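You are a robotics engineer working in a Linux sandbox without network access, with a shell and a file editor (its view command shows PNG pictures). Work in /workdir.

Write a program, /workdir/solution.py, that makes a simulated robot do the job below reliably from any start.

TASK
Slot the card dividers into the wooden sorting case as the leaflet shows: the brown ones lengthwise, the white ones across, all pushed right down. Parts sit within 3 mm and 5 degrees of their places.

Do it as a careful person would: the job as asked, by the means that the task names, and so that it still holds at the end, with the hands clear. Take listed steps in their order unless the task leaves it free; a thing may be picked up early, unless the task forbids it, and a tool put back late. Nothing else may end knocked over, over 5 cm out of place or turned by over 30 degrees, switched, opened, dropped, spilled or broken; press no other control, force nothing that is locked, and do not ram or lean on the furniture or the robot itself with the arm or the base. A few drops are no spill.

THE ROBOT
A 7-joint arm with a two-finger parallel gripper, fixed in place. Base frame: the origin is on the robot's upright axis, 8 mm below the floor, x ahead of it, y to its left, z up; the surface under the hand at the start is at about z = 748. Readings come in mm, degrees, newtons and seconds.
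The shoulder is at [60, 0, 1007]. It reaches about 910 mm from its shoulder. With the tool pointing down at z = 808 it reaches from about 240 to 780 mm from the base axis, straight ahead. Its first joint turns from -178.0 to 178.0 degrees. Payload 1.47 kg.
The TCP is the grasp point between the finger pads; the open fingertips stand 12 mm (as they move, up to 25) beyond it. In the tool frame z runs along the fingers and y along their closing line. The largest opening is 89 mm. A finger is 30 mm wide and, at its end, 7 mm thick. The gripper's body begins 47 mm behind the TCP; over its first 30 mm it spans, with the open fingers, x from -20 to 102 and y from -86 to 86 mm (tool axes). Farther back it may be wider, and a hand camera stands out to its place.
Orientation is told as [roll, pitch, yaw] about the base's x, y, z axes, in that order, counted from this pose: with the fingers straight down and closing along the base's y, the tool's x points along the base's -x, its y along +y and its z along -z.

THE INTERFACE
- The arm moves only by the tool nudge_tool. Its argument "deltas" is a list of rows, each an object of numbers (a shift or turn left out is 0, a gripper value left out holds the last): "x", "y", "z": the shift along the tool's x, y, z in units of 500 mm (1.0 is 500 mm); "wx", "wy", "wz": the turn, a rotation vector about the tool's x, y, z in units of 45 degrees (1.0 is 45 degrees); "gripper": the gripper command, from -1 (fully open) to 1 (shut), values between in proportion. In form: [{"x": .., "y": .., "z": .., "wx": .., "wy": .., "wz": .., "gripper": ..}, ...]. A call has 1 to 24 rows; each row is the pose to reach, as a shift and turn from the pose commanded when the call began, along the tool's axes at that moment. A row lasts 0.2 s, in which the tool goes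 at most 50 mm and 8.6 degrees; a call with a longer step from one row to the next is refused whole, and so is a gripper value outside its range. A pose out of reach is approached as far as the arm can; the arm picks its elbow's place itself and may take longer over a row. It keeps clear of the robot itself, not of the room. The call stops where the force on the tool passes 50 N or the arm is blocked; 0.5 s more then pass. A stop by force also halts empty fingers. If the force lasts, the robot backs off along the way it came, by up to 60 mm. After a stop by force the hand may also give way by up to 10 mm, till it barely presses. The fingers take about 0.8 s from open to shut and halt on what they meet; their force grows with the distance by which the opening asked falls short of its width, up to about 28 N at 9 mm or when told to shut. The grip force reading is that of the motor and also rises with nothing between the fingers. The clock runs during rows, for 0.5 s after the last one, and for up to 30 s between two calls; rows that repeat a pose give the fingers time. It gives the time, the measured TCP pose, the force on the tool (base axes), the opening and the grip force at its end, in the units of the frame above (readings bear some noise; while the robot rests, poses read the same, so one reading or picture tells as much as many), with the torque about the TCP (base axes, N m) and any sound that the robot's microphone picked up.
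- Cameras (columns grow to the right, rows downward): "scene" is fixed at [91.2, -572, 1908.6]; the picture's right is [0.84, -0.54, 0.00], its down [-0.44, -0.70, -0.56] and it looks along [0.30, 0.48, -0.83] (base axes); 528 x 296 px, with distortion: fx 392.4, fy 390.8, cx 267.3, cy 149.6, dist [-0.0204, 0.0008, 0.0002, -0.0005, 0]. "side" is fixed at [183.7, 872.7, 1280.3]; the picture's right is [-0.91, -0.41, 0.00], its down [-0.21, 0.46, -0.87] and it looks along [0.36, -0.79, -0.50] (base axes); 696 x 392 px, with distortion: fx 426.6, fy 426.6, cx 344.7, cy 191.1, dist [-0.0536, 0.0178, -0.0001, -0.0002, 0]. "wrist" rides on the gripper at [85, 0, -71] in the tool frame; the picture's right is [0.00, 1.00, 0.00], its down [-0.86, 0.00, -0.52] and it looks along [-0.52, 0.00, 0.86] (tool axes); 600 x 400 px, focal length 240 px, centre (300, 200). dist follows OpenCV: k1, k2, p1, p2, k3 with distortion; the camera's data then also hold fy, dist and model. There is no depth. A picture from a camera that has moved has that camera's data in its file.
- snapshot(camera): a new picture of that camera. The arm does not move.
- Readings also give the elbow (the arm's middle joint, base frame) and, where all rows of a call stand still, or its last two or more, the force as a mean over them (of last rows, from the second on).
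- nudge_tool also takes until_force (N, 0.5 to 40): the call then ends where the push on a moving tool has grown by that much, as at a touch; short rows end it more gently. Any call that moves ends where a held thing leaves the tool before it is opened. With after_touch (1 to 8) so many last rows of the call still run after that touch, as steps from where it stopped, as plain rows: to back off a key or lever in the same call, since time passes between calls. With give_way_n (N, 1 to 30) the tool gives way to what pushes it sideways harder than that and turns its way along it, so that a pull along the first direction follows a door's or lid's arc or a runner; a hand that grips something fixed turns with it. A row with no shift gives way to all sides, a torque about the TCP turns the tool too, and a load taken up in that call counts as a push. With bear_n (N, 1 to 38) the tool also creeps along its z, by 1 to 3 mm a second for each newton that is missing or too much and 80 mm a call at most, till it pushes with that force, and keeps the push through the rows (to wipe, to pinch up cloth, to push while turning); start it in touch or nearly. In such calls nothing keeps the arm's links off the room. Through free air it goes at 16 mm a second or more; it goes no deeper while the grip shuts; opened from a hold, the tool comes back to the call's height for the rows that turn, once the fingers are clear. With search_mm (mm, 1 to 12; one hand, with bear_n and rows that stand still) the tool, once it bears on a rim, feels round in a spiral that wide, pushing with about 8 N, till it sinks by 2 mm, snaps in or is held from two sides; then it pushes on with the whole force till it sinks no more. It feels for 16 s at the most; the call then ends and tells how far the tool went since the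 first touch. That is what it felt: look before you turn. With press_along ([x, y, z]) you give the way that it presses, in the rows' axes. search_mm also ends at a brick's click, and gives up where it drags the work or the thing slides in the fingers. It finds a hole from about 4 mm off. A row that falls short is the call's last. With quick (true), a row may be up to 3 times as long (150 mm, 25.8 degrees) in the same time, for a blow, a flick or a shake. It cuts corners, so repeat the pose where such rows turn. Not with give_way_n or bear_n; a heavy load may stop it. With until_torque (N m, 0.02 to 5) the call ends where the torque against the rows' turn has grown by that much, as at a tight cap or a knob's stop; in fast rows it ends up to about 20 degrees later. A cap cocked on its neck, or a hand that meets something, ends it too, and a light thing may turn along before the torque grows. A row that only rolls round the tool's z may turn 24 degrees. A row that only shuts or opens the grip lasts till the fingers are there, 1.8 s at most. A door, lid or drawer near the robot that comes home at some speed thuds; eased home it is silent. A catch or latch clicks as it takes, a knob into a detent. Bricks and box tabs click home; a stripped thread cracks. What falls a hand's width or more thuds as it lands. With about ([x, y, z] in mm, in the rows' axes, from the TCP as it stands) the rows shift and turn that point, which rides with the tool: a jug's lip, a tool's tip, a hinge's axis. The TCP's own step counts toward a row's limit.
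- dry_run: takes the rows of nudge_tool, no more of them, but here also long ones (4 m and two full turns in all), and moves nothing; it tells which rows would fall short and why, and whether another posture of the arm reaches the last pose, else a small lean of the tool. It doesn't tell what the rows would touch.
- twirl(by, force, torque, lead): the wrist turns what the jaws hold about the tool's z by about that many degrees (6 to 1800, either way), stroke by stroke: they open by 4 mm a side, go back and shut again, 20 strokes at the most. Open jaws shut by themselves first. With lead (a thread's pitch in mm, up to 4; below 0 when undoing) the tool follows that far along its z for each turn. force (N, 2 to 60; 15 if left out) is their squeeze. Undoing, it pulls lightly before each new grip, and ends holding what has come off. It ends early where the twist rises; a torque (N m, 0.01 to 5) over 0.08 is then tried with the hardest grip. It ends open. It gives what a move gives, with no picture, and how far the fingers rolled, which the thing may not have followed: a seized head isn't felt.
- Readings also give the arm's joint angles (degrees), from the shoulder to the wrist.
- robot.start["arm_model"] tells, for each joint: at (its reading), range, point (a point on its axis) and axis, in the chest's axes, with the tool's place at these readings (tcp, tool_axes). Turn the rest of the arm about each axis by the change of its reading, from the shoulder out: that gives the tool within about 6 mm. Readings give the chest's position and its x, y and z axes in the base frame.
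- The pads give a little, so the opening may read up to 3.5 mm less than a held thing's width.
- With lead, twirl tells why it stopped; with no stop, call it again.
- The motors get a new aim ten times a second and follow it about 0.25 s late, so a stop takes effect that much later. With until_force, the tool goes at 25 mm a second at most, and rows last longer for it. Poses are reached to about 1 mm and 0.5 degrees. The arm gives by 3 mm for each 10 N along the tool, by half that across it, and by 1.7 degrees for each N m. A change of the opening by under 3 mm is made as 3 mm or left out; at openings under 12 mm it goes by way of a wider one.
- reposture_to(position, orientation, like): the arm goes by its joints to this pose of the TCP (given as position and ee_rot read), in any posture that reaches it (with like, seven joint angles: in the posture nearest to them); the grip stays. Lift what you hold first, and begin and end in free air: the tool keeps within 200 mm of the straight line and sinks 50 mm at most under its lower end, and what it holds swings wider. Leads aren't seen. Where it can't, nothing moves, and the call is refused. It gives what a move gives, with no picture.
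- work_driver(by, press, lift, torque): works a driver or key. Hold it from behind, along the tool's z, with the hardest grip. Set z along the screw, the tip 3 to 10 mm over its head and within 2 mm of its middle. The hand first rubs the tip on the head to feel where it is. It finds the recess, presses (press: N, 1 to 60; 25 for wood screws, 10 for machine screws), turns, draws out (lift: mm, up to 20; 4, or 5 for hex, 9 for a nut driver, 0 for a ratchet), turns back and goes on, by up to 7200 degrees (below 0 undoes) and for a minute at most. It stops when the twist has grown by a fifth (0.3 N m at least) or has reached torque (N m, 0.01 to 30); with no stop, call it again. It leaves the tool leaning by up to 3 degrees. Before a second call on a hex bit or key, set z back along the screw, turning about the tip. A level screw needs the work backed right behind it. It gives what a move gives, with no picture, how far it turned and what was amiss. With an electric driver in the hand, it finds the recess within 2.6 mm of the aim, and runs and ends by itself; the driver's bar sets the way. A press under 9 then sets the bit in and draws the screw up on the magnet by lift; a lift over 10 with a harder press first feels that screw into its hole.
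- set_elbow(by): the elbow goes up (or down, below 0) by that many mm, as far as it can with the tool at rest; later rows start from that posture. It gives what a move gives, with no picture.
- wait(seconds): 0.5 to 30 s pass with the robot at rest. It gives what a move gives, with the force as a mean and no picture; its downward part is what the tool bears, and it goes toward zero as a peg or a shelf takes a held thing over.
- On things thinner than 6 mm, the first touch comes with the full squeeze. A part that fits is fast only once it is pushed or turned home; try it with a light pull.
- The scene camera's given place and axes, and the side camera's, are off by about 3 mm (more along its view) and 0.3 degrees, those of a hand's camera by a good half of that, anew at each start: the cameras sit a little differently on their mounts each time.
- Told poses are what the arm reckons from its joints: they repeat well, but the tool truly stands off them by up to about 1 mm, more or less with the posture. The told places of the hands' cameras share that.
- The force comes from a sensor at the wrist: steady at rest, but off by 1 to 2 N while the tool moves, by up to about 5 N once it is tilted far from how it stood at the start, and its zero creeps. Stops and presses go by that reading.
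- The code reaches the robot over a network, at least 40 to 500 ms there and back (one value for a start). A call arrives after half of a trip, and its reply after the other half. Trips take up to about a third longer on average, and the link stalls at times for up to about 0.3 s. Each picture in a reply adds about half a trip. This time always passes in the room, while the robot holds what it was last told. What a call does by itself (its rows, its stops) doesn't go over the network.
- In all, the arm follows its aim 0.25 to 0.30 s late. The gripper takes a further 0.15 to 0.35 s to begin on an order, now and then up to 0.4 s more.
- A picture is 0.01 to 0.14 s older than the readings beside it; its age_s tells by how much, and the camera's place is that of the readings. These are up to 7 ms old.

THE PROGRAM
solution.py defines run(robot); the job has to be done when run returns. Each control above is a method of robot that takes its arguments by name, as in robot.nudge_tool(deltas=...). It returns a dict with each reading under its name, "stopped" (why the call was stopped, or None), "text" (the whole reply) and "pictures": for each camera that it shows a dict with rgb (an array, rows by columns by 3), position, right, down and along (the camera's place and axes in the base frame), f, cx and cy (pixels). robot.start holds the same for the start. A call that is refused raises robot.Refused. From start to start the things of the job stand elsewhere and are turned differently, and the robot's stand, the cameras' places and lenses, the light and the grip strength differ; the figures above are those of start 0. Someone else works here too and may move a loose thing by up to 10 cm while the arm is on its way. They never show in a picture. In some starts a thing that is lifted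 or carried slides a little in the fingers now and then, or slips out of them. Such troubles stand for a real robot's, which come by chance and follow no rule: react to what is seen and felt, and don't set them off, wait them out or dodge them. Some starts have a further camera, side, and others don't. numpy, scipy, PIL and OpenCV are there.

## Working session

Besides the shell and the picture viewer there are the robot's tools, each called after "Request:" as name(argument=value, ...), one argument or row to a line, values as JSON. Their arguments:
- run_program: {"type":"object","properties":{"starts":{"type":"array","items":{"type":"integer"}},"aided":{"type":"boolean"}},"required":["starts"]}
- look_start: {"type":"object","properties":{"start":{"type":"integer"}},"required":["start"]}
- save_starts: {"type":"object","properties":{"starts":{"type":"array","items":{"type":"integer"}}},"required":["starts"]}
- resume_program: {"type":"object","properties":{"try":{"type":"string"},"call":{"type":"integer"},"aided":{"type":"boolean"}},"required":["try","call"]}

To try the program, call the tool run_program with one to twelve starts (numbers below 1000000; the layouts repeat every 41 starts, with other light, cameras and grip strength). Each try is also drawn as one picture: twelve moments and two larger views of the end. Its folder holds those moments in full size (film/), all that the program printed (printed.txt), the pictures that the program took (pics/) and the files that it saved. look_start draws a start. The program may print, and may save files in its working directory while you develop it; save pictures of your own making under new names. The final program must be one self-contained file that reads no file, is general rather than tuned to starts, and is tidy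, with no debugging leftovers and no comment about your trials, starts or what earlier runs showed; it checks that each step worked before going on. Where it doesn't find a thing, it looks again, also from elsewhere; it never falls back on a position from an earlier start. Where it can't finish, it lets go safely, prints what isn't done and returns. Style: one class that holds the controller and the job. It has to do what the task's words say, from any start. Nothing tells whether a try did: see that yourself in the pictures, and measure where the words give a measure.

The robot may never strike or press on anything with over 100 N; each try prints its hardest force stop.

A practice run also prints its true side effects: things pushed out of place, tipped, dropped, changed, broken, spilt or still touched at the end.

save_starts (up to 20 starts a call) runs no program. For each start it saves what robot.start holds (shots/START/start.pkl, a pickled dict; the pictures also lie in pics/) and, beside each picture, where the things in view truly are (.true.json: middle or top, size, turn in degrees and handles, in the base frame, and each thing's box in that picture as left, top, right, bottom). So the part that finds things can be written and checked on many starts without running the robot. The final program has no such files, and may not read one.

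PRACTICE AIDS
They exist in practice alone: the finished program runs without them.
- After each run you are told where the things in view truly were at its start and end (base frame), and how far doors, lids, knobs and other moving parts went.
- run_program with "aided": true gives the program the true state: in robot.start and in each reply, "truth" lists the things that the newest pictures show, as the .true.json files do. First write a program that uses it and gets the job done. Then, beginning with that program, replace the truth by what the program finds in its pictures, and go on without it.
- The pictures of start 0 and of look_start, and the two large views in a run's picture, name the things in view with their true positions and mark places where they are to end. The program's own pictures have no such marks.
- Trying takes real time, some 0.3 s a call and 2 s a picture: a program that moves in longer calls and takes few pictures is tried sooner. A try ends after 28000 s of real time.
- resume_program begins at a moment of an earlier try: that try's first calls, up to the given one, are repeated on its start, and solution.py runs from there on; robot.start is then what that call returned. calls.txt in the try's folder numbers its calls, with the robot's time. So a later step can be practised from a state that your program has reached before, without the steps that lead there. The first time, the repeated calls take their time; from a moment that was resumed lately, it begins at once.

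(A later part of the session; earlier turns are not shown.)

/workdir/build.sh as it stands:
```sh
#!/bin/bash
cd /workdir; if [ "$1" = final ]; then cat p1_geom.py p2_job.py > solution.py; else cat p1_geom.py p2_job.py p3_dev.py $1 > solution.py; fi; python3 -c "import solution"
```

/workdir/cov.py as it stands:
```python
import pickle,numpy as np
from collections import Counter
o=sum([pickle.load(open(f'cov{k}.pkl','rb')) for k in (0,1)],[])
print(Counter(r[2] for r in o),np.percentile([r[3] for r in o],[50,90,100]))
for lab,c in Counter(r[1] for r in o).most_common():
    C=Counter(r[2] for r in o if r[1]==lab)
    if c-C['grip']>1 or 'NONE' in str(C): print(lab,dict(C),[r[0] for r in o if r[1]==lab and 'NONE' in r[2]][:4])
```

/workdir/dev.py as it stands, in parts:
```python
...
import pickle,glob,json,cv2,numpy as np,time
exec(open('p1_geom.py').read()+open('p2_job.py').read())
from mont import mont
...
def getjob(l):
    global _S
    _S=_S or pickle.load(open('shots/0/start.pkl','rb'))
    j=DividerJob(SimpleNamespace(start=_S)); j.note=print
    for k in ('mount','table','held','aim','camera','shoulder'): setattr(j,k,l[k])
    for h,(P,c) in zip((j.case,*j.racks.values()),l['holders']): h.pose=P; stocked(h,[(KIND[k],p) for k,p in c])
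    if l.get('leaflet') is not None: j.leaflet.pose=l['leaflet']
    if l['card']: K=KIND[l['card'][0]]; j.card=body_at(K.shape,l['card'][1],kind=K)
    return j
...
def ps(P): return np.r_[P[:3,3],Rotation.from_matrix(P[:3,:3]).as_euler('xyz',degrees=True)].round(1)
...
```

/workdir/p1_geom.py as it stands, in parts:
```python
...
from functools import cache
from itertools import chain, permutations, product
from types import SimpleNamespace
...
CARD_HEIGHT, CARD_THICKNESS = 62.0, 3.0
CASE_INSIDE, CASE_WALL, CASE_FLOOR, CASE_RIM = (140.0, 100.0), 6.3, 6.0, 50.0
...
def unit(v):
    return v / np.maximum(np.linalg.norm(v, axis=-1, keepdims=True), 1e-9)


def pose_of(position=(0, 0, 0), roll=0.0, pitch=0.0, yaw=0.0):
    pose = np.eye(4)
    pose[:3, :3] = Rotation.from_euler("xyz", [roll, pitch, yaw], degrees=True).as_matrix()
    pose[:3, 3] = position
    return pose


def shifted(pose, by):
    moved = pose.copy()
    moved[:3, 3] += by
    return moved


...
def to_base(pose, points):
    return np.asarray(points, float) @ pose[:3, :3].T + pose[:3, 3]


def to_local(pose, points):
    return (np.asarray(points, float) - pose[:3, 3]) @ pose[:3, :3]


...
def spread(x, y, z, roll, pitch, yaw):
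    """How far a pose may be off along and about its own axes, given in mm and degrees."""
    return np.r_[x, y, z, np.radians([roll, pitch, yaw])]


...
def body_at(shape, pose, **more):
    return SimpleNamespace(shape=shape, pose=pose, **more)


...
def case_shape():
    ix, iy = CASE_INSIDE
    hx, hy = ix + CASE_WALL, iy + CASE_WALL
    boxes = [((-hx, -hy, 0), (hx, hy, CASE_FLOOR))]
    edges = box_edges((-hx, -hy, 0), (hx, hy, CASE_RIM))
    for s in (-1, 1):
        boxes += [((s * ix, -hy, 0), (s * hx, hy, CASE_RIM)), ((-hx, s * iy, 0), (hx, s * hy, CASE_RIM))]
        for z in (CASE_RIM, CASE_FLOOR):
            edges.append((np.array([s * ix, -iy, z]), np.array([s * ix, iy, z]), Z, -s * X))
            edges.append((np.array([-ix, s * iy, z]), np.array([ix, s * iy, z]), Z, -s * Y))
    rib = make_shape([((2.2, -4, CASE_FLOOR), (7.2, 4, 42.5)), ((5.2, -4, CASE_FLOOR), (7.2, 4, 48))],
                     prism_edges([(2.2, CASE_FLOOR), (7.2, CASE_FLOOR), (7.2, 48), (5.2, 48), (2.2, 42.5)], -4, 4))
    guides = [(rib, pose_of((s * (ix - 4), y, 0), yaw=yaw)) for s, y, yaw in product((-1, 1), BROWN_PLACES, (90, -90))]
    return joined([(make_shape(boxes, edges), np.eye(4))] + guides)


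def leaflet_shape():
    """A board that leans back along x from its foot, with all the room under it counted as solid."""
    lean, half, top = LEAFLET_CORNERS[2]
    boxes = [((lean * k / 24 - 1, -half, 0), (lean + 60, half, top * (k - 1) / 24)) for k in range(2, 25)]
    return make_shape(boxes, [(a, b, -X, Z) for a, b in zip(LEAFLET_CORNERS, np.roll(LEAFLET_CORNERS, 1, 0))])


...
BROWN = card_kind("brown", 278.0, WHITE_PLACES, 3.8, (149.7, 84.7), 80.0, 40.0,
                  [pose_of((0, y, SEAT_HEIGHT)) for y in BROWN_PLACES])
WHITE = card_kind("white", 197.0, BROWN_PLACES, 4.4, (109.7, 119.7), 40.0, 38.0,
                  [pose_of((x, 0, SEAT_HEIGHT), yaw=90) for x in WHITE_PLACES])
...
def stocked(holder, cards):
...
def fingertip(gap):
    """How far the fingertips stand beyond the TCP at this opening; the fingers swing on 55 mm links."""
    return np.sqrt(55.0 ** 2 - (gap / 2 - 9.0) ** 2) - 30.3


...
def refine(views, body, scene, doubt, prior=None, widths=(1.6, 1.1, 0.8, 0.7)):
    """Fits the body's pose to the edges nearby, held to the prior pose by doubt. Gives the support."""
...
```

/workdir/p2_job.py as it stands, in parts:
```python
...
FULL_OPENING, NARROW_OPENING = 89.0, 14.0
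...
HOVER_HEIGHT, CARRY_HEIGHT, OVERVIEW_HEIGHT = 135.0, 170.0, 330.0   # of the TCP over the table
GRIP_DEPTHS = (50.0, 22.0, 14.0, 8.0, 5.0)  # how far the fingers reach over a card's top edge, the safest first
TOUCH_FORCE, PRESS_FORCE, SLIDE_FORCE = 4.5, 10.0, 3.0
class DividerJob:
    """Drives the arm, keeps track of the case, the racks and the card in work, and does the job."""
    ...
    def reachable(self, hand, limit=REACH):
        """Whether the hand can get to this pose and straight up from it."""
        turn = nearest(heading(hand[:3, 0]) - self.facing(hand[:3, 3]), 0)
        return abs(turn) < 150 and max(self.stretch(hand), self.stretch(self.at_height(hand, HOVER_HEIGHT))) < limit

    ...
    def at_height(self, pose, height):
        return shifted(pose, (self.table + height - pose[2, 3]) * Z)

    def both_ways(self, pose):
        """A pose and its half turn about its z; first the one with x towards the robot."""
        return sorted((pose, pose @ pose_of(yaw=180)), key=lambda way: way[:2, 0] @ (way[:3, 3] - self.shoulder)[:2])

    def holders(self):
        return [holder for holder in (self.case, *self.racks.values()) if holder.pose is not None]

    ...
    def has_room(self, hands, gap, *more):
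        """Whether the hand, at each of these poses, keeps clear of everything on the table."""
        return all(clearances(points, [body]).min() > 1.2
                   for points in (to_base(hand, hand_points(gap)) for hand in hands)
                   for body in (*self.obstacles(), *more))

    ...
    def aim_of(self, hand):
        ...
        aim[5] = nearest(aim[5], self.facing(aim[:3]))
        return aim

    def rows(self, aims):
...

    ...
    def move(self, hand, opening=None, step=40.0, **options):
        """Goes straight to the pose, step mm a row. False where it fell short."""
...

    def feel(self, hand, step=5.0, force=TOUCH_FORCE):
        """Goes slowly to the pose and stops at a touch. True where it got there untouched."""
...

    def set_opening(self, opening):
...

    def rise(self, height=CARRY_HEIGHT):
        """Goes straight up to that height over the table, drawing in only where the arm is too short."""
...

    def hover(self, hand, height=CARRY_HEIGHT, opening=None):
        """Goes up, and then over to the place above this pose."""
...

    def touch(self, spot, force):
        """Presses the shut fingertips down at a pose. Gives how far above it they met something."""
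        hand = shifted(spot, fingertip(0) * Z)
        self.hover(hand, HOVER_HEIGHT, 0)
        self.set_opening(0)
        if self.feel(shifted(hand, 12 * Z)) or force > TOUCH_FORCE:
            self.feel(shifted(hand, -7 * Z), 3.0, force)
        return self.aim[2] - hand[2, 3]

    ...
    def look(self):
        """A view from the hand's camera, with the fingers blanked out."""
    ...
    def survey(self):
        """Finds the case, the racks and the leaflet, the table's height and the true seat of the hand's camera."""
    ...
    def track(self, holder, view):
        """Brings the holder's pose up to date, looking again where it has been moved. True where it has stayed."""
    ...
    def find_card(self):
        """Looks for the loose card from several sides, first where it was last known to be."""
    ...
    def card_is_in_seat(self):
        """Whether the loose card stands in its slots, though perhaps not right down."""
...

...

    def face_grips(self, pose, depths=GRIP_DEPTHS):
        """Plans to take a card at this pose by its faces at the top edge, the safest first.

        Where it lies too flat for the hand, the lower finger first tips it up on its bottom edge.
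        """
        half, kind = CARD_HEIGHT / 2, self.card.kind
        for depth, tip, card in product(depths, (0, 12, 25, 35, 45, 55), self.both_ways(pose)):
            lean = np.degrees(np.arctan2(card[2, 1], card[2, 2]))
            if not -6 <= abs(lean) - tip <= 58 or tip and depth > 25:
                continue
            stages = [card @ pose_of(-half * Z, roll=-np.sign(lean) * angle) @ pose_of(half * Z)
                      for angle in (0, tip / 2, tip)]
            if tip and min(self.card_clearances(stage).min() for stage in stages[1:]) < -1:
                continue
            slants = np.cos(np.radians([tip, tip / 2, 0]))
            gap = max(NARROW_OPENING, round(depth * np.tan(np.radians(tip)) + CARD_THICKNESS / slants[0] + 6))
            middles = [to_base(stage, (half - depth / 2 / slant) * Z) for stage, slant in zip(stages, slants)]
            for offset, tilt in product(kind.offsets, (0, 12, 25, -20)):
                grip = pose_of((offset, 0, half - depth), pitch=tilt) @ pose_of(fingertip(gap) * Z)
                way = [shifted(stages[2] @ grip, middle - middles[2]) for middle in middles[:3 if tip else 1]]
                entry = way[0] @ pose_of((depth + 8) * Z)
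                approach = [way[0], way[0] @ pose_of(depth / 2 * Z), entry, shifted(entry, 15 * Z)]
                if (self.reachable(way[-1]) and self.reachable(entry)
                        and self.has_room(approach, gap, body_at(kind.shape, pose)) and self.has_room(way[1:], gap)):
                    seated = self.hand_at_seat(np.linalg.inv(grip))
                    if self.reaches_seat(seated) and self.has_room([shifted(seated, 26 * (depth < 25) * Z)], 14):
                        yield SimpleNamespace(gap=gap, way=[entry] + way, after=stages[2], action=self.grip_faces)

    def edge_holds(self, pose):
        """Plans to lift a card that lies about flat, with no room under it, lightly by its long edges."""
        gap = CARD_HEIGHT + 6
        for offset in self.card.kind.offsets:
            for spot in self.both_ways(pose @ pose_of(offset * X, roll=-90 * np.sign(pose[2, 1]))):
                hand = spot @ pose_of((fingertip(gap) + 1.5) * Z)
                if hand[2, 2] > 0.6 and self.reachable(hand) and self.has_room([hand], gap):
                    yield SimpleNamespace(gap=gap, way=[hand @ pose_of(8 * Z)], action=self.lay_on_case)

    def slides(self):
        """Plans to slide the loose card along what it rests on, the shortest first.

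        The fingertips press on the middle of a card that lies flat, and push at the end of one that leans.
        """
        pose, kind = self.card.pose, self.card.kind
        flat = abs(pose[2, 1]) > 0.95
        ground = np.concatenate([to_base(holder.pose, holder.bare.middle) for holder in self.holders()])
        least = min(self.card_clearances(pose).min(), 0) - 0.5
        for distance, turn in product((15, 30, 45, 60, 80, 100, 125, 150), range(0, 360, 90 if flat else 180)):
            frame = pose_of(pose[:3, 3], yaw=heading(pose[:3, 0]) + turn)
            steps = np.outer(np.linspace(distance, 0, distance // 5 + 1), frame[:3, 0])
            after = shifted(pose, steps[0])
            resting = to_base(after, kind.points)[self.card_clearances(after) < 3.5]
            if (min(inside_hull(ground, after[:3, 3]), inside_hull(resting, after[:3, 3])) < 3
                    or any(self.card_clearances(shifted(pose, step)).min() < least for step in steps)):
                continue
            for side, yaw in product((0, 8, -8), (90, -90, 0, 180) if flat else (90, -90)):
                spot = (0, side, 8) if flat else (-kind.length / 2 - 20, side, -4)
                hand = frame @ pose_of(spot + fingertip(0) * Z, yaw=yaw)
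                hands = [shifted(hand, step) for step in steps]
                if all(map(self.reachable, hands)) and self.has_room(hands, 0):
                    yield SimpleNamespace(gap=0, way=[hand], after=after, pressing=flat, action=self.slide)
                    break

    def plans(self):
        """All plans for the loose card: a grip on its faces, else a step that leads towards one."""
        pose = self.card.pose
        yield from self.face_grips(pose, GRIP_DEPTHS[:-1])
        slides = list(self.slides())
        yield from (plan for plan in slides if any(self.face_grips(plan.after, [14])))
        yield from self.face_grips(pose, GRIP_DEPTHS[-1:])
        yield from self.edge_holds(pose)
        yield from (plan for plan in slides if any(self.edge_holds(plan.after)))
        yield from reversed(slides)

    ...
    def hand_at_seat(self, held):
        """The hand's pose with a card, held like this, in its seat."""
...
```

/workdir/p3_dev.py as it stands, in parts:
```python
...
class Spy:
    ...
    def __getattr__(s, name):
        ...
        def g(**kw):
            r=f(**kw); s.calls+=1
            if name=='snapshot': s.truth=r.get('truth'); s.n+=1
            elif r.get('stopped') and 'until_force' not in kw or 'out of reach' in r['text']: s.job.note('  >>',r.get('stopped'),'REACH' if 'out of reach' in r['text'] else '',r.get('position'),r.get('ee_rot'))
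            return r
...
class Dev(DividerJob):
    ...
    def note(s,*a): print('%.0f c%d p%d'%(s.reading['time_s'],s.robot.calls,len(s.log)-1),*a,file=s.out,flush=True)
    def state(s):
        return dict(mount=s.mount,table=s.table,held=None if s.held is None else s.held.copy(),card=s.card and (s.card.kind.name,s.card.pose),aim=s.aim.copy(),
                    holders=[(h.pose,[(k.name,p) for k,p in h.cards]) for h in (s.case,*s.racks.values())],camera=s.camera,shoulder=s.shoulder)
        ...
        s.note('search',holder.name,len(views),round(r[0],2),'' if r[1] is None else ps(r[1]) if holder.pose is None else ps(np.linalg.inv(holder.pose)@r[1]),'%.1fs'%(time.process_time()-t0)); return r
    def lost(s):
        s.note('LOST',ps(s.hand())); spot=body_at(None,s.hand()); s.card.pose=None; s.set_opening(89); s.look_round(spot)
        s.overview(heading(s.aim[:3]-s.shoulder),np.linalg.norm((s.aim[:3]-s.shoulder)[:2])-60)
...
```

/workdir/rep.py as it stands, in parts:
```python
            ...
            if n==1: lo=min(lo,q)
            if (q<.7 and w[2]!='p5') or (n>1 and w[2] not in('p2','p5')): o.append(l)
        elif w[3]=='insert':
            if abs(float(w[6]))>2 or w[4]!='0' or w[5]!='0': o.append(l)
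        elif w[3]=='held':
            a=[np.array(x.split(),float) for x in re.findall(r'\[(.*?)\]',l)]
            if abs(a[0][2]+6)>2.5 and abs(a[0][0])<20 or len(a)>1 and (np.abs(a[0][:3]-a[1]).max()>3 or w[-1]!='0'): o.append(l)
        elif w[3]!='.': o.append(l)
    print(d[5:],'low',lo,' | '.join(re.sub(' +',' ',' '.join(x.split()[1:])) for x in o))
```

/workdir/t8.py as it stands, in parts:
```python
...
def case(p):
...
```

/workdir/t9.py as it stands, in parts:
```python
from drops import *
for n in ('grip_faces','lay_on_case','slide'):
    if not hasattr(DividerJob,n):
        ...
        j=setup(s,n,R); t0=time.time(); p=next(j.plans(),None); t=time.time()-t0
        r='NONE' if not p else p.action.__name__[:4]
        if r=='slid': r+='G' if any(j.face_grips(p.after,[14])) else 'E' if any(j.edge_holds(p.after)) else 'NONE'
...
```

```bash
cd /workdir && python3 - <<'E'
s=open('p2_job.py').read()
s=s.replace('''    def face_grips(self, pose, depths=GRIP_DEPTHS):''','''    def face_grips(self, pose, depths, action=None):''')
s=s.replace("after=stages[2], action=self.grip_faces)","after=stages[2], action=action)")
a=s.index("    def edge_holds"); b=s.index("    def slides")
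s=s[:a]+'''    def edge_holds(self, pose):
        """Plans to lift a card that lies about flat, with no room under it, lightly by its long edges."""
        gap = CARD_HEIGHT + 6
        for roll, offset in product((0, 8, -8), self.card.kind.offsets):
            for spot in self.both_ways(pose @ pose_of(offset * X, roll=roll - 90 * np.sign(pose[2, 1]))):
                hand = spot @ pose_of((fingertip(gap) + 1.5 + CARD_HEIGHT / 2 * np.radians(abs(roll))) * Z)
                if hand[2, 2] > 0.6 and self.reachable(hand) and self.has_room([hand], gap):
                    yield SimpleNamespace(gap=gap, way=[hand @ pose_of(10 * Z)], action=self.lift_by_edges)

'''+s[b:]
s=s.replace('''to_base(holder.pose, holder.bare.middle) for holder in self.holders()])''','''to_base(body.pose, body.shape.middle) for body in self.holders() + self.bystanders])''')
s=s.replace('''GRIP_DEPTHS[:-1])
''','''GRIP_DEPTHS[:-1], self.lift_by_faces)
''').replace('''GRIP_DEPTHS[-1:])
''','''GRIP_DEPTHS[-1:], self.lift_by_faces)
        yield from self.face_grips(pose @ pose_of(roll=180), GRIP_DEPTHS[2:], self.turn_over)
''')
s+='''
    def arm_can_follow(self, plan):
        over = self.aim_of(self.at_height(plan.way[0], HOVER_HEIGHT))
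        aims = [*np.linspace(self.aim, over, 5)[1:], *map(self.aim_of, plan.way)]
        return "short by" not in self.robot.dry_run(deltas=self.rows(aims))["text"]

    # ------------------------------------------------------------ taking a card

    def choose_card(self, kind, seat):
        """Makes the card of this kind that stands nearest to the case the one in work, after a close look."""
        rack = self.racks[kind.name]
        berth = min((rack.cards[0][1], rack.cards[-1][1]),
                    key=lambda place: np.linalg.norm((rack.pose @ place - self.case.pose)[:3, 3]))
        for _ in range(3):
            self.hover(self.both_ways(rack.pose @ berth)[0], HOVER_HEIGHT, 45)
            if self.track(rack, self.look()):
                break
        stocked(rack, [card for card in rack.cards if card[1] is not berth])
        self.card = body_at(kind.shape, rack.pose @ berth, kind=kind, seat=seat, berth=berth, located=True, setbacks=0)

    def tackle_card(self):
        """Carries out the best plan for the loose card, or a later one where tries have left it as it lay."""
        plans = list(islice(filter(self.arm_can_follow, self.plans()), 1 + 4 * self.card.setbacks ** 2))
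        if not plans:
            raise RuntimeError(f"a {self.card.kind.name} divider lies where the fingers can't get at it")
        plan = plans[-1]
        self.note_plan(plan)
        self.hover(plan.way[0], max(HOVER_HEIGHT, plan.way[0][2, 3] - self.table + 30), plan.gap)
        self.set_opening(plan.gap)
        if all(map(self.feel, plan.way)):
            plan.action(plan)
        else:
            self.back_out(plan.gap)

    def back_out(self, opening):
        """Sets the opening and draws the hand back along its fingers."""
        self.set_opening(opening)
        self.held = None
        self.move(self.hand() @ pose_of(58 * Z), step=15)

    def lift_by_faces(self, plan):
        self.set_opening(0)
        if not 1.2 < self.reading["finger_gap"] < 5:
            self.back_out(plan.gap)
            return
        self.held = np.linalg.inv(self.hand()) @ plan.after
        self.held[1, 3] = 0
        self.card.located = False
        self.rise(max(CARRY_HEIGHT, self.aim[2] - self.table + 105))

    def turn_over(self, plan):
        """Lifts a card that shows only its bottom edge, and lays it down so that its top edge can be taken."""
        self.lift_by_faces(plan)
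        if self.held is not None:
            self.lay_on_case(self.held @ pose_of(roll=180), 40, 45)

    def lift_by_edges(self, plan):
        """Closes the fingers just far enough to carry the card, and moves it to where its faces can be taken."""
        self.feel(plan.way[0] @ pose_of(-14 * Z), 2.5)
        self.move(self.hand() @ pose_of((fingertip(CARD_HEIGHT) - fingertip(plan.gap)) * Z))
        self.set_opening(CARD_HEIGHT - 1)
        self.lay_on_case(np.linalg.inv(self.hand()) @ self.card.pose, 0, plan.gap + 4)

    def lay_on_case(self, held, slope, opening):
        """Sets the card down across the case, on its top edge and sloping this much, so that it comes to lie flat."""
        top = (CASE_FLOOR + CARD_HEIGHT if self.case.cards else CASE_RIM) + CARD_THICKNESS / 2
        half = CARD_HEIGHT / 2
        self.rise(CARRY_HEIGHT)
        for x, yaw, roll in product((122, -122, 0, 60, -60), (90, -90), (90, -90)):
            flat = self.case.pose @ pose_of((x, 0, top), roll=roll, yaw=yaw)
            hand = flat @ pose_of(half * Z, roll=np.sign(roll) * slope) @ pose_of(-half * Z) @ np.linalg.inv(held)
            if (self.reachable(hand) and self.has_room([shifted(hand, 6 * Z)], opening)
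                    and any(self.face_grips(flat, [14])) and self.arm_can_follow(SimpleNamespace(way=[hand]))):
                self.hover(hand)
                self.feel(shifted(hand, -18 * Z), 4.0)
                self.back_out(opening)
                self.card.pose = flat
                return
        raise RuntimeError("there is no place to lay a fallen divider down")

    def slide(self, plan):
        options = {"bear_n": SLIDE_FORCE} if plan.pressing else {"until_force": TOUCH_FORCE}
        if plan.pressing and self.feel(shifted(plan.way[0], -12 * Z), 2.5):
            return
        self.move(shifted(self.hand(), (plan.after - self.card.pose)[:3, 3]), step=5, **options)
        self.card.pose, self.card.setbacks = plan.after, -1
        self.back_out(0)

    # ------------------------------------------------------------ seating a card

    def insert(self):
        """Carries the held card to its seat, lowers it until it bottoms and lets go. True where it is right down."""
        for _ in range(5):
            if self.held is not None:
                self.hover(self.hand_at_seat(self.held))
            if self.held is None:
                return False
            short = self.lower_card() if self.track(self.case, self.look()) else None
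            if short is not None:
                self.back_out(NARROW_OPENING)
                return abs(short) < 1.5 or self.press_card()
        raise RuntimeError(f"a {self.card.kind.name} divider won't go into its slots")

    def lower_card(self):
        """Feels the card down into its slots. Gives how far above its seat it stopped; None if it isn't in them."""
        for along, across in ((0, 0), (1.2, 0), (-1.2, 0), (0, 1.5), (0, -1.5), (2.5, 0), (-2.5, 0), (4, 0), (-4, 0)):
            if self.held is None:
                break
            goal = shifted(self.hand_at_seat(self.held), (self.case.pose @ self.card.seat)[:3, :2] @ (along, across))
            if along or across:
                self.move(shifted(self.hand(), 8 * Z))
                self.move(self.at_height(goal, self.aim[2] - self.table))
            else:
                self.feel(shifted(goal, (CARD_HEIGHT + 8) * Z))
            self.feel(shifted(goal, -6 * Z), 3.3)
            short = self.aim[2] - goal[2, 3]
            self.note('insert', along, across, round(short, 1))
            if short < 30:
                return short
        return None

    def press_card(self):
        """Presses on the middle of the card's top edge. True where that is then as low as it should be."""
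        top = self.both_ways(self.case.pose @ self.card.seat)[0] @ pose_of(CARD_HEIGHT / 2 * Z, yaw=30)
        return abs(self.touch(top, PRESS_FORCE)) < 2

    def card_shows_in_seat(self):
        """Looks at the seat from one side."""
        card = self.card
        aside = 60 * unit((self.case.pose @ (card.kind.seats[-1] - card.kind.seats[0]))[:3, 3])
        self.hover(shifted(self.both_ways(self.case.pose @ card.seat)[0], aside), opening=45)
        view = self.look()
        card.pose, card.located = self.case.pose @ card.seat, True
        return (self.track(self.case, view)
                and refine([view], card, [self.case], spread(0.7, 0.5, 0.3, 1, 0.1, 0.2)) > 0.55)

    def fill(self, kind, seat):
        """Brings one card to its seat, going after it wherever it falls."""
        self.choose_card(kind, seat)
        for _ in range(14):
            self.tackle_card()
            if self.insert() and self.card_shows_in_seat():
                break
            self.find_card()
            if self.card_is_in_seat() and self.press_card():
                break
        else:
            raise RuntimeError(f"a {kind.name} divider could not be brought to its place")
        stocked(self.case, self.case.cards + [(kind, seat)])
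        self.card = None

    def leave(self):
        """Stands a card that is still held back in its rack, and takes the hand clear."""
        if self.held is not None:
            berth = self.racks[self.card.kind.name].pose @ self.card.berth
            hand = self.both_ways(berth)[0] @ np.linalg.inv(self.held)
            self.hover(hand)
            self.feel(hand)
            self.back_out(NARROW_OPENING)
        self.rise(OVERVIEW_HEIGHT)

    def run(self):
        try:
            self.survey()
            for kind in (BROWN, WHITE):
                for seat in kind.seats:
                    self.fill(kind, seat)
        except (RuntimeError, self.robot.Refused) as reason:
            brown, white = (len(kind.seats) - sum(seated is kind for seated, _ in self.case.cards)
                            for kind in (BROWN, WHITE))
            print(f"Not done: {brown} brown and {white} white dividers are not in the case, as {reason}.")
        self.leave()


def run(robot):
    DividerJob(robot).run()
'''
open('p2_job.py','w').write(s)
s=open('p1_geom.py').read().replace("import chain, permutations","import islice, permutations"); open('p1_geom.py','w').write(s)
s=open('p3_dev.py').read()
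a=s.index("    def lost(s):")
s=s[:a]+'''    def note_plan(s,p):
        g=np.linalg.inv(s.card.pose)@p.way[-1]
        s.note('plan',p.action.__name__,p.gap,'hand',ps(np.linalg.inv(s.both_ways(p.after)[0])@p.way[-1]) if 'faces' in p.action.__name__ or 'turn' in p.action.__name__ else ps(g),(p.after-s.card.pose)[:2,3].round() if p.action.__name__=='slide' else '')
    def touch(s,*a):
        r=super().touch(*a); s.note('touch',round(r,1)); return r
    def search_card(s,views,around):
        t0=time.process_time(); r=super().search_card(views,around); e=''
        if s.robot.truth:
            t=min(s.robot.truth,key=lambda t:np.linalg.norm(t['centre']-r[1][:3,3])); e=to_local(r[1],t['centre']).round()
        s.note('CARD',s.card.kind.name,round(r[0],2),ps(shifted(r[1],-s.table*Z)).round(),'err',e,'%.0fs'%(time.process_time()-t0)); return r
    def card_shows_in_seat(s):
        r=super().card_shows_in_seat()
        if not r: s.note('NOTSHOWN')
        return r
    def arm_can_follow(s,p):
        r=super().arm_can_follow(p)
        if not r: s.nofollow=getattr(s,'nofollow',0)+1
        return r
def run(robot,cls=None):
    j=(cls or Dev)(robot)
    try: j.run()
    except Exception: j.note(traceback.format_exc()); print('CRASH')
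    j.note('END',len(j.case.cards),'leaflet',len(j.bystanders),'nofollow',getattr(j,'nofollow',0))
'''
s=s.replace("card=s.card and (s.card.kind.name,s.card.pose),","card=s.card and (s.card.kind.name,s.card.pose,s.card.seat,s.card.berth,s.card.located),leaflet=[b.pose for b in s.bystanders],")
s=s.replace("elif r.get('stopped') and 'until_force' not in kw or 'out of reach' in r['text']:","elif r.get('stopped') and ('until_force' not in kw or 'left the' in r['stopped']) or 'out of reach' in r['text']:").replace("s.job.note('  >>',r.get('stopped'),","s.job.note('  >>',str(r.get('stopped'))[11:45],")
s=s.replace("def run(robot,cls=None):",'''def restore(j,l):
    K={'brown':BROWN,'white':WHITE}; same=lambda k,p:next(q for q in K[k].seats+K[k].berths if np.allclose(p,q))
    for k in ('mount','table','held','camera','shoulder'): setattr(j,k,l[k])
    for h,(P,c) in zip((j.case,*j.racks.values()),l['holders']): h.pose=P; stocked(h,[(K[k],same(k,p)) for k,p in c])
    j.bystanders=[body_at(leaflet_shape(),p) for p in l.get('leaflet',[])]
    c=l['card']
    if c and len(c)>2: j.card=body_at(K[c[0]].shape,c[1],kind=K[c[0]],seat=same(c[0],c[2]),berth=same(c[0],c[3]),located=c[4],setbacks=0)
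def run(robot,cls=None):''')
open('p3_dev.py','w').write(s)
s=open('dev.py').read()
s=s.replace("open('p2_job.py').read())","open('p2_job.py').read()+open('p3_dev.py').read())")
a=s.index("    for k in ('mount'"); b=s.index("    return j")
s=s[:a]+"    restore(j,l); j.aim=l['aim']\n"+s[b:]
open('dev.py','w').write(s)
s=open('rep.py').read()
s=s.replace("        elif w[3]!='.'","""        elif w[3]=='plan':
            a=np.array(re.findall(r'\\[(.*?)\\]',l)[0].split(),float)
            if w[4]!='lift_by_faces' or a[2]>9 or abs(a[0])>15: o.append(l)
        elif w[3]!='.'""")
open('rep.py','w').write(s)
E
sed -i "s/'grip_faces','lay_on_case','slide'/'slide',/; s/p.action.__name__\[:4\]/dict(lift_by_faces='grip',slide='slid').get(p.action.__name__,p.action.__name__)/" t9.py; ./build.sh; (python3 t9.py 0 2>&1 | tail -3 & python3 t9.py 1 2>/dev/null; wait); python3 cov.py 2>&1 | grep -E 'NONE'
```

```text
Counter({'grip': 284, 'slidG': 38, 'turn_over': 35, 'slidE': 21, 'lift_by_edges': 16, 'slidNONE': 4, 'NONE': 2}) [0.21110356 2.19592879 9.16529942]
lean table+case+rack {'grip': 16, 'slidG': 5, 'NONE': 1, 'slidNONE': 1} [192, 57]
flat case {'grip': 14, 'slidG': 3, 'turn_over': 3, 'NONE': 1} [172]
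flat table {'slidE': 6, 'lift_by_edges': 4, 'slidNONE': 1} [45]
flat table+rack {'slidE': 3, 'lift_by_edges': 4, 'grip': 1, 'slidNONE': 2} [207, 247]
```

Request:
run_program(
  starts=[5,7,22,17],
  aided=true,
)

```text
start 5: the program ran to its end; ended at 424 s after 264 calls; force stops 0; side effects: none; picture: runs/013_start5/film.png
truly, at the start (base frame, mm): wooden sorting case middle [465.0, 452.0, 765.0], turned -138.0 degrees; long divider middle [245.0, 721.0, 779.0], turned 51.0 degrees; long divider middle [276.0, 696.0, 779.0], turned 51.0 degrees; long divider middle [307.0, 671.0, 779.0], turned 51.0 degrees; long divider middle [338.0, 647.0, 779.0], turned 51.0 degrees; short divider middle [587.0, 301.0, 779.0], turned 37.0 degrees; short divider middle [610.0, 271.0, 779.0], turned 37.0 degrees; short divider middle [633.0, 241.0, 779.0], turned 37.0 degrees; short divider middle [656.0, 211.0, 779.0], turned 37.0 degrees; short divider middle [679.0, 181.0, 779.0], turned 37.0 degrees; short divider middle [703.0, 150.0, 779.0], turned 37.0 degrees
truly, at the end (base frame, mm): wooden sorting case middle [466.0, 453.0, 765.0], turned -138.0 degrees; long divider middle [506.0, 408.0, 777.0], turned 42.0 degrees; long divider middle [479.0, 438.0, 777.0], turned 42.0 degrees; long divider middle [453.0, 468.0, 777.0], turned 42.0 degrees; long divider middle [426.0, 498.0, 777.0], turned 42.0 degrees; short divider middle [391.0, 386.0, 777.0], turned 132.0 degrees; short divider middle [421.0, 413.0, 777.0], turned 132.0 degrees; short divider middle [451.0, 440.0, 777.0], turned 132.0 degrees; short divider middle [481.0, 467.0, 777.0], turned 132.0 degrees; short divider middle [511.0, 493.0, 777.0], turned 132.0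 degrees; short divider middle [540.0, 521.0, 777.0], turned 131.0 degrees; divider leaflet middle [749.0, 624.0, 872.0], turned -55.0 degrees; short divider rack middle [645.0, 226.0, 754.0], turned -53.0 degrees; long divider rack middle [291.0, 684.0, 754.0], turned -38.0 degrees

start 7: the program ran to its end; ended at 544 s after 330 calls; force stops 0; side effects: none; picture: runs/013_start7/film.png
truly, at the start (base frame, mm): wooden sorting case middle [267.0, 572.0, 762.0], turned -115.0 degrees; long divider middle [-8.0, 787.0, 776.0], turned 38.0 degrees; long divider middle [16.0, 756.0, 776.0], turned 38.0 degrees; long divider middle [40.0, 724.0, 776.0], turned 38.0 degrees; long divider middle [65.0, 692.0, 776.0], turned 38.0 degrees; short divider middle [461.0, 476.0, 776.0], turned 60.0 degrees; short divider middle [494.0, 458.0, 776.0], turned 60.0 degrees; short divider middle [527.0, 439.0, 776.0], turned 60.0 degrees; short divider middle [560.0, 420.0, 776.0], turned 60.0 degrees; short divider middle [593.0, 401.0, 776.0], turned 60.0 degrees; short divider middle [626.0, 382.0, 776.0], turned 60.0 degrees; short divider rack middle [544.0, 429.0, 751.0], turned -30.0 degrees
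truly, at the end (base frame, mm): wooden sorting case middle [267.0, 572.0, 762.0], turned -115.0 degrees; long divider middle [321.0, 546.0, 774.0], turned 65.0 degrees; long divider middle [285.0, 563.0, 774.0], turned 65.0 degrees; long divider middle [248.0, 579.0, 774.0], turned 65.0 degrees; long divider middle [212.0, 596.0, 774.0], turned 65.0 degrees; short divider middle [224.0, 481.0, 774.0], turned 155.0 degrees; short divider middle [241.0, 517.0, 774.0], turned 155.0 degrees; short divider middle [258.0, 552.0, 774.0], turned 155.0 degrees; short divider middle [275.0, 589.0, 774.0], turned 155.0 degrees; short divider middle [292.0, 625.0, 774.0], turned 155.0 degrees; short divider middle [309.0, 661.0, 774.0], turned 155.0 degrees; divider leaflet middle [510.0, 812.0, 870.0], turned -26.0 degrees; long divider rack middle [29.0, 739.0, 751.0], turned -52.0 degrees; short divider rack middle [544.0, 429.0, 751.0], turned -30.0 degrees

start 22: the program ran to its end; ended at 434 s after 286 calls; force stops 0; side effects: none; picture: runs/013_start22/film.png
truly, at the start (base frame, mm): wooden sorting case middle [494.0, 177.0, 771.0], turned 17.0 degrees; long divider middle [408.0, 520.0, 785.0], turned 13.0 degrees; long divider middle [417.0, 481.0, 785.0], turned 13.0 degrees; long divider middle [426.0, 442.0, 785.0], turned 13.0 degrees; long divider middle [436.0, 404.0, 785.0], turned 13.0 degrees; short divider middle [503.0, -18.0, 785.0], turned 23.0 degrees; short divider middle [518.0, -53.0, 785.0], turned 23.0 degrees; short divider middle [533.0, -88.0, 785.0], turned 23.0 degrees; short divider middle [547.0, -123.0, 785.0], turned 23.0 degrees; short divider middle [562.0, -158.0, 785.0], turned 23.0 degrees;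 short divider middle [577.0, -193.0, 785.0], turned 23.0 degrees; short divider rack middle [540.0, -105.0, 760.0], turned -67.0 degrees
truly, at the end (base frame, mm): wooden sorting case middle [495.0, 179.0, 771.0], turned 17.0 degrees; long divider middle [514.0, 122.0, 783.0], turned 17.0 degrees; long divider middle [502.0, 161.0, 783.0], turned 17.0 degrees; long divider middle [490.0, 199.0, 783.0], turned 17.0 degrees; long divider middle [478.0, 237.0, 783.0], turned 17.0 degrees; short divider middle [400.0, 150.0, 783.0], turned 107.0 degrees; short divider middle [438.0, 162.0, 783.0], turned 108.0 degrees; short divider middle [477.0, 174.0, 783.0], turned 107.0 degrees; short divider middle [515.0, 186.0, 783.0], turned 107.0 degrees; short divider middle [553.0, 198.0, 783.0], turned 107.0 degrees; short divider middle [592.0, 210.0, 783.0], turned 107.0 degrees; divider leaflet middle [835.0, 215.0, 878.0], turned -87.0 degrees

start 17: the program ran to its end; ended at 523 s after 325 calls; force stops 0; side effects: none; picture: runs/013_start17/film.png
truly, at the start (base frame, mm): wooden sorting case middle [502.0, 223.0, 774.0], turned -160.0 degrees; long divider middle [428.0, 582.0, 788.0], turned 16.0 degrees; long divider middle [439.0, 543.0, 788.0], turned 16.0 degrees; long divider middle [449.0, 505.0, 788.0], turned 16.0 degrees; long divider middle [460.0, 466.0, 788.0], turned 16.0 degrees; short divider middle [546.0, 35.0, 788.0], turned 0.0 degrees; short divider middle [546.0, -3.0, 788.0], turned 0.0 degrees; short divider middle [546.0, -41.0, 788.0], turned 0.0 degrees; short divider middle [545.0, -79.0, 788.0], turned 0.0 degrees; short divider middle [545.0, -117.0, 788.0], turned 0.0 degrees; short divider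 middle [545.0, -155.0, 788.0], turned 0.0 degrees; long divider rack middle [444.0, 524.0, 763.0], turned -74.0 degrees
truly, at the end (base frame, mm): wooden sorting case middle [503.0, 223.0, 774.0], turned -160.0 degrees; long divider middle [525.0, 167.0, 786.0], turned 20.0 degrees; long divider middle [511.0, 204.0, 786.0], turned 20.0 degrees; long divider middle [497.0, 242.0, 786.0], turned 20.0 degrees; long divider middle [483.0, 280.0, 786.0], turned 20.0 degrees; short divider middle [409.0, 189.0, 786.0], turned 110.0 degrees; short divider middle [447.0, 202.0, 786.0], turned 110.0 degrees; short divider middle [485.0, 216.0, 786.0], turned 110.0 degrees; short divider middle [522.0, 230.0, 786.0], turned 110.0 degrees; short divider middle [560.0, 244.0, 786.0], turned 110.0 degrees; short divider middle [597.0, 258.0, 786.0], turned 110.0 degrees; divider leaflet middle [805.0, 226.0, 882.0], turned -72.0 degrees
```

```bash
cd /workdir && python3 rep.py 013
```

```text
013_start17 low 0.8 c25 p5 touch -0.3 | c66 p10 insert 0 0 40.0 | c69 p10 insert 1.2 0 40.1 | c72 p10 insert -1.2 0 -0.4 | c96 p13 insert 0 0 4.9 | c103 p13 touch -0.1 | c118 p15 >> row 7: the held thing left the too [427.1, 581.2, 884.7] [0.0, 0.0, -164.2] | c130 p18 search case 3 0.82 [ 0. 1.5 -0.1 -0. 0. 0.2] 0.7s | c130 p18 search brown rack 3 0.73 [-0.1 -0.1 -0.1 0. 0. 0.1] 0.8s | c130 p18 CARD brown 0.83 [427. 582. 39. 0. 0. 16.] err [ 0. 0. -0.] 3s | c141 p19 held [ 0.2 0. -38.2 0.1 -0.1 -0. ] true [ 0.4 0.2 -38.4] 0 | c188 p25 held [ 0.3 -0. -11.3 -0.1 -0.2 0. ] true [ 0.2 0. -12.3] 0 | c233 p30 >> row 1: the held thing left the too [545.2, -80.0, 919.3] [0.1, 0.3, 179.8] | c234 p30 >> row 1: the held thing left the too [544.9, -80.5, 942.6] [0.1, 0.2, 179.8] | c244 p33 search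 case 3 0.87 [-0. -0.4 -0.2 0. -0. -0.1] 1.1s | c244 p33 search white rack 3 0.63 [ 0.3 -0. -0. -0. 0. 0. ] 1.4s | c244 p33 CARD white 0.92 [537. -51. 30. -90. -0. 3.] err [ 0. -0. 0.] 2s | c245 p33 plan lift_by_faces 19 hand [-10. 0. 41.7 -0. 0. -0. ] | c257 p34 held [ 10. -0. -47.8 -0.1 0.1 0.2] true [ 10.7 0. -44.3] 0 | c260 p34 insert 0 0 7.7 | c266 p34 touch 0.3 | c319 p40 touch 0.6 | c325 p41 END 10 leaflet 1 nofollow 0
013_start22 low 0.8 c24 p5 touch -0.7 | c39 p7 held [ 0.3 -0. -9. -0.2 -0.2 0.2] true [ 2. 0.1 -9.4] 0 | c65 p10 insert 0 0 42.5 | c68 p10 insert 1.2 0 43.7 | c71 p10 insert -1.2 0 2.9 | c78 p10 touch 0.0 | c123 p16 insert 0 0 39.6 | c126 p16 insert 1.2 0 39.4 | c129 p16 insert -1.2 0 -0.6 | c249 p31 insert 0 0 3.8 | c256 p31 touch 0.7 | c286 p35 END 10 leaflet 1 nofollow 0
013_start5 low 0.7 c23 p5 touch -0.1 | c110 p16 held [ 3.7 -0. -40.2 -0. -12.1 0.1] true [ 3.4 -0.1 -40.7] 0 | c205 p28 held [-0.2 0. -5.7 -0.1 0. 0. ] true [-0.1 -0.1 -7.1] 1 | c253 p34 held [ 0.4 -0. -9.6 -0.1 -0.1 -0. ] true [ 0.1 -0.8 -11. ] 0 | c264 p35 END 10 leaflet 1 nofollow 0
013_start7 low 0.81 c24 p5 touch 1.1 | c35 p6 >> row 7: the held thing left the too [64.6, 690.7, 872.8] [0.1, 0.2, -142.0] | c47 p9 search case 3 0.84 [ 0.7 -0. 0.4 -0. 0. 0.1] 0.8s | c47 p9 search brown rack 3 0.79 [ 0. -0.4 0.2 -0. 0. 0.1] 1.5s | c47 p9 CARD brown 0.82 [ 65. 691. 39. -0. -0. 38.] err [-0. 1. -1.] 3s | c97 p15 plan lift_by_faces 14.0 hand [45.1 0. 5.1 0. 12. -0. ] | c121 p18 plan lift_by_faces 14.0 hand [70.4 0. 31.4 0. 25. 0. ] | c131 p19 held [-51.7 -0. -55.6 0.1 -25. -0.1] true [-52. -1.3 -59. ] 0 | c141 p19 touch -0.3 | c160 p22 held [-0.1 0. -6.1 -0.2 -0.1 0. ] true [-1.1 0.8 -6.6] 1 | c211 p28 insert 0 0 3.0 | c218 p28 touch -7.0 | c230 p31 search case 3 0.81 [ 0.4 0.1 0.1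 -0. 0. 0. ] 2.4s | c230 p31 search white rack 3 0.87 [ 0.3 -0.6 -0. -0. 0. 0. ] 0.6s | c230 p31 CARD white 0.91 [259. 552. 37. 0. -0. 155.] err [ 1. -1. -1.] 2s | c235 p31 touch -7.0 | c330 p42 END 10 leaflet 1 nofollow 0
```

```bash
cd /workdir && python3 - <<'E'
s=open('p2_job.py').read()
s=s.replace("GRIP_DEPTHS = (50.0, 22.0, 14.0, 8.0, 5.0)  #","GRIP_DEPTHS = (50, 33, 22, 14, 8)   #")
s=s.replace("GRIP_DEPTHS[:-1]","GRIP_DEPTHS").replace("GRIP_DEPTHS[-1:]","[5]").replace("GRIP_DEPTHS[2:]","(14, 8, 5)")
s=s.replace('''            self.feel(shifted(hand, -7 * Z), 3.0, force)
        return self.aim[2] - hand[2, 3]''','''            self.feel(shifted(hand, -12 * Z), 3.0, force)
        return self.reading["position"][2] - hand[2, 3]''')
s=s.replace('''            self.feel(shifted(goal, -6 * Z), 3.3)
            short = self.aim[2] - goal[2, 3]''','''            self.feel(shifted(goal, -9 * Z), 3.3)
            short = self.reading["position"][2] - goal[2, 3]''')
open('p2_job.py','w').write(s)
E
cat > x2.py <<'E'
class Dropper(Dev):
    P1,P2,LO,HI=.75,.1,6,17
    left=None; last=None
    def lift_by_faces(s,plan):
        if not hasattr(s,'rng'): s.rng=np.random.default_rng(int(abs(s.robot.start['position'][1]*10))+1)
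        first=s.last is not s.card; s.last=s.card
        s.left=int(s.rng.integers(s.LO,s.HI)) if s.rng.random()<(s.P1 if first else s.P2) else None
        super().lift_by_faces(plan)
    def send(s,aims,opening=None,**o):
        if s.held is None or s.left is None or opening is not None: return super().send(aims,opening,**o)
        if s.left>=len(aims): s.left-=len(aims); return super().send(aims,opening,**o)
        k,s.left=s.left,None; aims=aims[:k+4]; rows=s.rows(aims)
        for r in rows[k:]: r['gripper']=1-2*13/89
        s.robot.nudge_tool(deltas=rows,**o); s.aim=np.array(aims[-1]); s.note('DROP')
        super().send([s.aim],0); return False
_run=run
def run(robot): _run(robot,Dropper)
E
./build.sh x2.py; python3 - <<'E'
s=open('/workdir/rep.py').read()
s=s.replace("if (q<.7 and w[2]!='p5') or (n>1 and w[2] not in('p2','p5')): o.append(l)","""a=np.array(re.findall(r'\\[(.*?)\\]',l+'[0]')[0].split(),float)
            if w[2] not in('p2','p5') and (q<(.7 if n==1 else .5) or np.abs(a[:2]).max()>4): o.append(l)""")
s=s.replace("if abs(a[0][2]+6)>2.5 and abs(a[0][0])<20 or len(a)>1 and (np.abs(a[0][:3]-a[1]).max()>3 or w[-1]!='0'): o.append(l)","if len(a)>1 and (np.abs(a[0][:3]-a[1])>(2.5,2.5,4)).any() or len(a)>1 and w[-1] not in '012': o.append(l)")
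s=s.replace("if abs(float(w[6]))>2 or w[4]!='0' or w[5]!='0': o.append(l)","if w[4] not in('0','1.2','-1.2') or w[5]!='0': o.append(l)")
s=s.replace("        elif w[3]!='.'","""        elif w[3]=='touch':
            if abs(float(w[4]))>1.4: o.append(l)
        elif w[3]!='.'""")
s=s[:s.index("    print(d[5:]")]+"""    t=' | '.join(re.sub(' +',' ',' '.join(x.split()[1 if 'DROP' in x or '>>' in x or len(x.split())<4 or x[0]==' ' else 3:])) for x in o)
    t=re.sub(r'(\\d)\\.(?=[ \\]])',r'\\1',t).replace('[ ','[').replace(' ]',']').replace('-0 ','0 ').replace('-0]','0]').replace('plan ','').replace('lift_by_','').replace(' hand','')
    t=re.sub(r' err \\[-?[012] -?[012] -?[012]\\]','',t); t=re.sub(r' \\ds','',t); t=re.sub(r'CARD (\\w)\\w+ (\\S+) \\[\\S+ \\S+ (\\S+ \\S+ \\S+) \\S+\\]',r'\\1 \\2 [\\3]',t)
    print(d[5:],'low',lo,re.sub(r'\\| (c\\d+ p\\d+ (DROP|>>))',r'\\n \\1',t))
"""
open('/workdir/rep.py','w').write(s)
E
```

```text
(no output)
```

Request:
run_program(
  starts=[26,27,28],
  aided=true,
)

```text
start 26: the program ran to its end; ended at 597 s after 338 calls; force stops 0; side effects: none; picture: runs/014_start26/film.png
truly, at the start (base frame, mm): wooden sorting case middle [385.0, 466.0, 763.0], turned -50.0 degrees; long divider middle [114.0, 698.0, 777.0], turned 45.0 degrees; long divider middle [142.0, 670.0, 777.0], turned 45.0 degrees; long divider middle [171.0, 642.0, 777.0], turned 45.0 degrees; long divider middle [199.0, 614.0, 777.0], turned 45.0 degrees; short divider middle [477.0, 284.0, 777.0], turned 41.0 degrees; short divider middle [502.0, 255.0, 777.0], turned 41.0 degrees; short divider middle [527.0, 226.0, 777.0], turned 41.0 degrees; short divider middle [552.0, 198.0, 777.0], turned 41.0 degrees; short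 divider middle [576.0, 169.0, 777.0], turned 41.0 degrees; short divider middle [601.0, 140.0, 777.0], turned 41.0 degrees; long divider rack middle [157.0, 656.0, 752.0], turned -45.0 degrees
truly, at the end (base frame, mm): wooden sorting case middle [392.0, 461.0, 763.0], turned -49.0 degrees; long divider middle [114.0, 698.0, 777.0], turned 45.0 degrees; long divider middle [143.0, 670.0, 777.0], turned 45.0 degrees; long divider middle [284.0, 587.0, 764.0], turned 41.0 degrees; long divider middle [347.0, 420.0, 775.0], turned 131.0 degrees; short divider middle [477.0, 284.0, 777.0], turned 41.0 degrees; short divider middle [502.0, 255.0, 777.0], turned 41.0 degrees; short divider middle [527.0, 226.0, 777.0], turned 41.0 degrees; short divider middle [552.0, 198.0, 777.0], turned 41.0 degrees; short divider middle [576.0, 169.0, 777.0], turned 41.0 degrees; short divider middle [601.0, 140.0, 777.0], turned 41.0 degrees; long divider rack middle [157.0, 656.0, 752.0], turned -45.0 degrees; divider leaflet middle [620.0, 667.0, 870.0], turned -50.0 degrees
Not done: 3 brown and 6 white dividers are not in the case, as a brown divider lies where the fingers can't get at it.

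start 27: the program ran to its end; ended at 379 s after 194 calls; force stops 0; side effects: none; picture: runs/014_start27/film.png
truly, at the start (base frame, mm): wooden sorting case middle [321.0, 457.0, 762.0], turned -125.0 degrees; long divider middle [91.0, 681.0, 776.0], turned 45.0 degrees; long divider middle [120.0, 653.0, 776.0], turned 45.0 degrees; long divider middle [148.0, 624.0, 776.0], turned 45.0 degrees; long divider middle [176.0, 596.0, 776.0], turned 45.0 degrees; short divider middle [492.0, 294.0, 776.0], turned 47.0 degrees; short divider middle [520.0, 268.0, 776.0], turned 47.0 degrees; short divider middle [548.0, 243.0, 776.0], turned 47.0 degrees; short divider middle [576.0, 217.0, 776.0], turned 47.0 degrees; short divider middle [603.0, 191.0, 776.0], turned 47.0 degrees; short divider middle [631.0, 165.0, 776.0], turned 47.0 degrees; long divider rack middle [134.0, 639.0, 751.0], turned -45.0 degrees
truly, at the end (base frame, mm): wooden sorting case middle [321.0, 457.0, 762.0], turned -125.0 degrees; long divider middle [91.0, 682.0, 776.0], turned 45.0 degrees; long divider middle [119.0, 653.0, 776.0], turned 45.0 degrees; long divider middle [283.0, 483.0, 772.0], turned 55.0 degrees; long divider middle [272.0, 493.0, 774.0], turned 55.0 degrees; short divider middle [492.0, 294.0, 776.0], turned 47.0 degrees; short divider middle [520.0, 268.0, 776.0], turned 47.0 degrees; short divider middle [548.0, 243.0, 776.0], turned 47.0 degrees; short divider middle [576.0, 217.0, 776.0], turned 47.0 degrees; short divider middle [603.0, 191.0, 776.0], turned 47.0 degrees; short divider middle [631.0, 165.0, 776.0], turned 47.0 degrees; long divider rack middle [133.0, 639.0, 751.0], turned -45.0 degrees
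Not done: 3 brown and 6 white dividers are not in the case, as a brown divider lies where the fingers can't get at it.

start 28: the program ran to its end; ended at 866 s after 494 calls; force stops 0; side effects: none; picture: runs/014_start28/film.png
truly, at the start (base frame, mm): wooden sorting case middle [499.0, 161.0, 772.0], turned -80.0 degrees; long divider middle [416.0, 496.0, 786.0], turned 24.0 degrees; long divider middle [432.0, 460.0, 786.0], turned 24.0 degrees; long divider middle [448.0, 423.0, 786.0], turned 24.0 degrees; long divider middle [465.0, 387.0, 786.0], turned 24.0 degrees; short divider middle [523.0, -64.0, 786.0], turned 26.0 degrees; short divider middle [539.0, -98.0, 786.0], turned 26.0 degrees; short divider middle [556.0, -132.0, 786.0], turned 26.0 degrees; short divider middle [573.0, -166.0, 786.0], turned 26.0 degrees; short divider middle [590.0, -200.0, 786.0], turned 26.0 degrees; short divider middle [606.0, -234.0, 786.0], turned 26.0 degrees; long divider rack middle [440.0, 442.0, 761.0], turned -66.0 degrees
truly, at the end (base frame, mm): wooden sorting case middle [500.0, 161.0, 772.0], turned -80.0 degrees; long divider middle [559.0, 171.0, 784.0], turned 100.0 degrees; long divider middle [520.0, 165.0, 784.0], turned 100.0 degrees; long divider middle [480.0, 158.0, 784.0], turned 100.0 degrees; long divider middle [441.0, 151.0, 784.0], turned 100.0 degrees; short divider middle [517.0, 63.0, 784.0], turned 10.0 degrees; short divider middle [510.0, 102.0, 784.0], turned 10.0 degrees; short divider middle [503.0, 142.0, 784.0], turned 10.0 degrees; short divider middle [513.0, 104.0, 817.0], turned 15.0 degrees; short divider middle [590.0, -200.0, 786.0], turned 26.0 degrees; short divider middle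 [606.0, -234.0, 786.0], turned 26.0 degrees; divider leaflet middle [826.0, 155.0, 880.0], turned -88.0 degrees; short divider rack middle [565.0, -149.0, 761.0], turned -64.0 degrees
Not done: 0 brown and 3 white dividers are not in the case, as a white divider fell and is nowhere to be seen.
```

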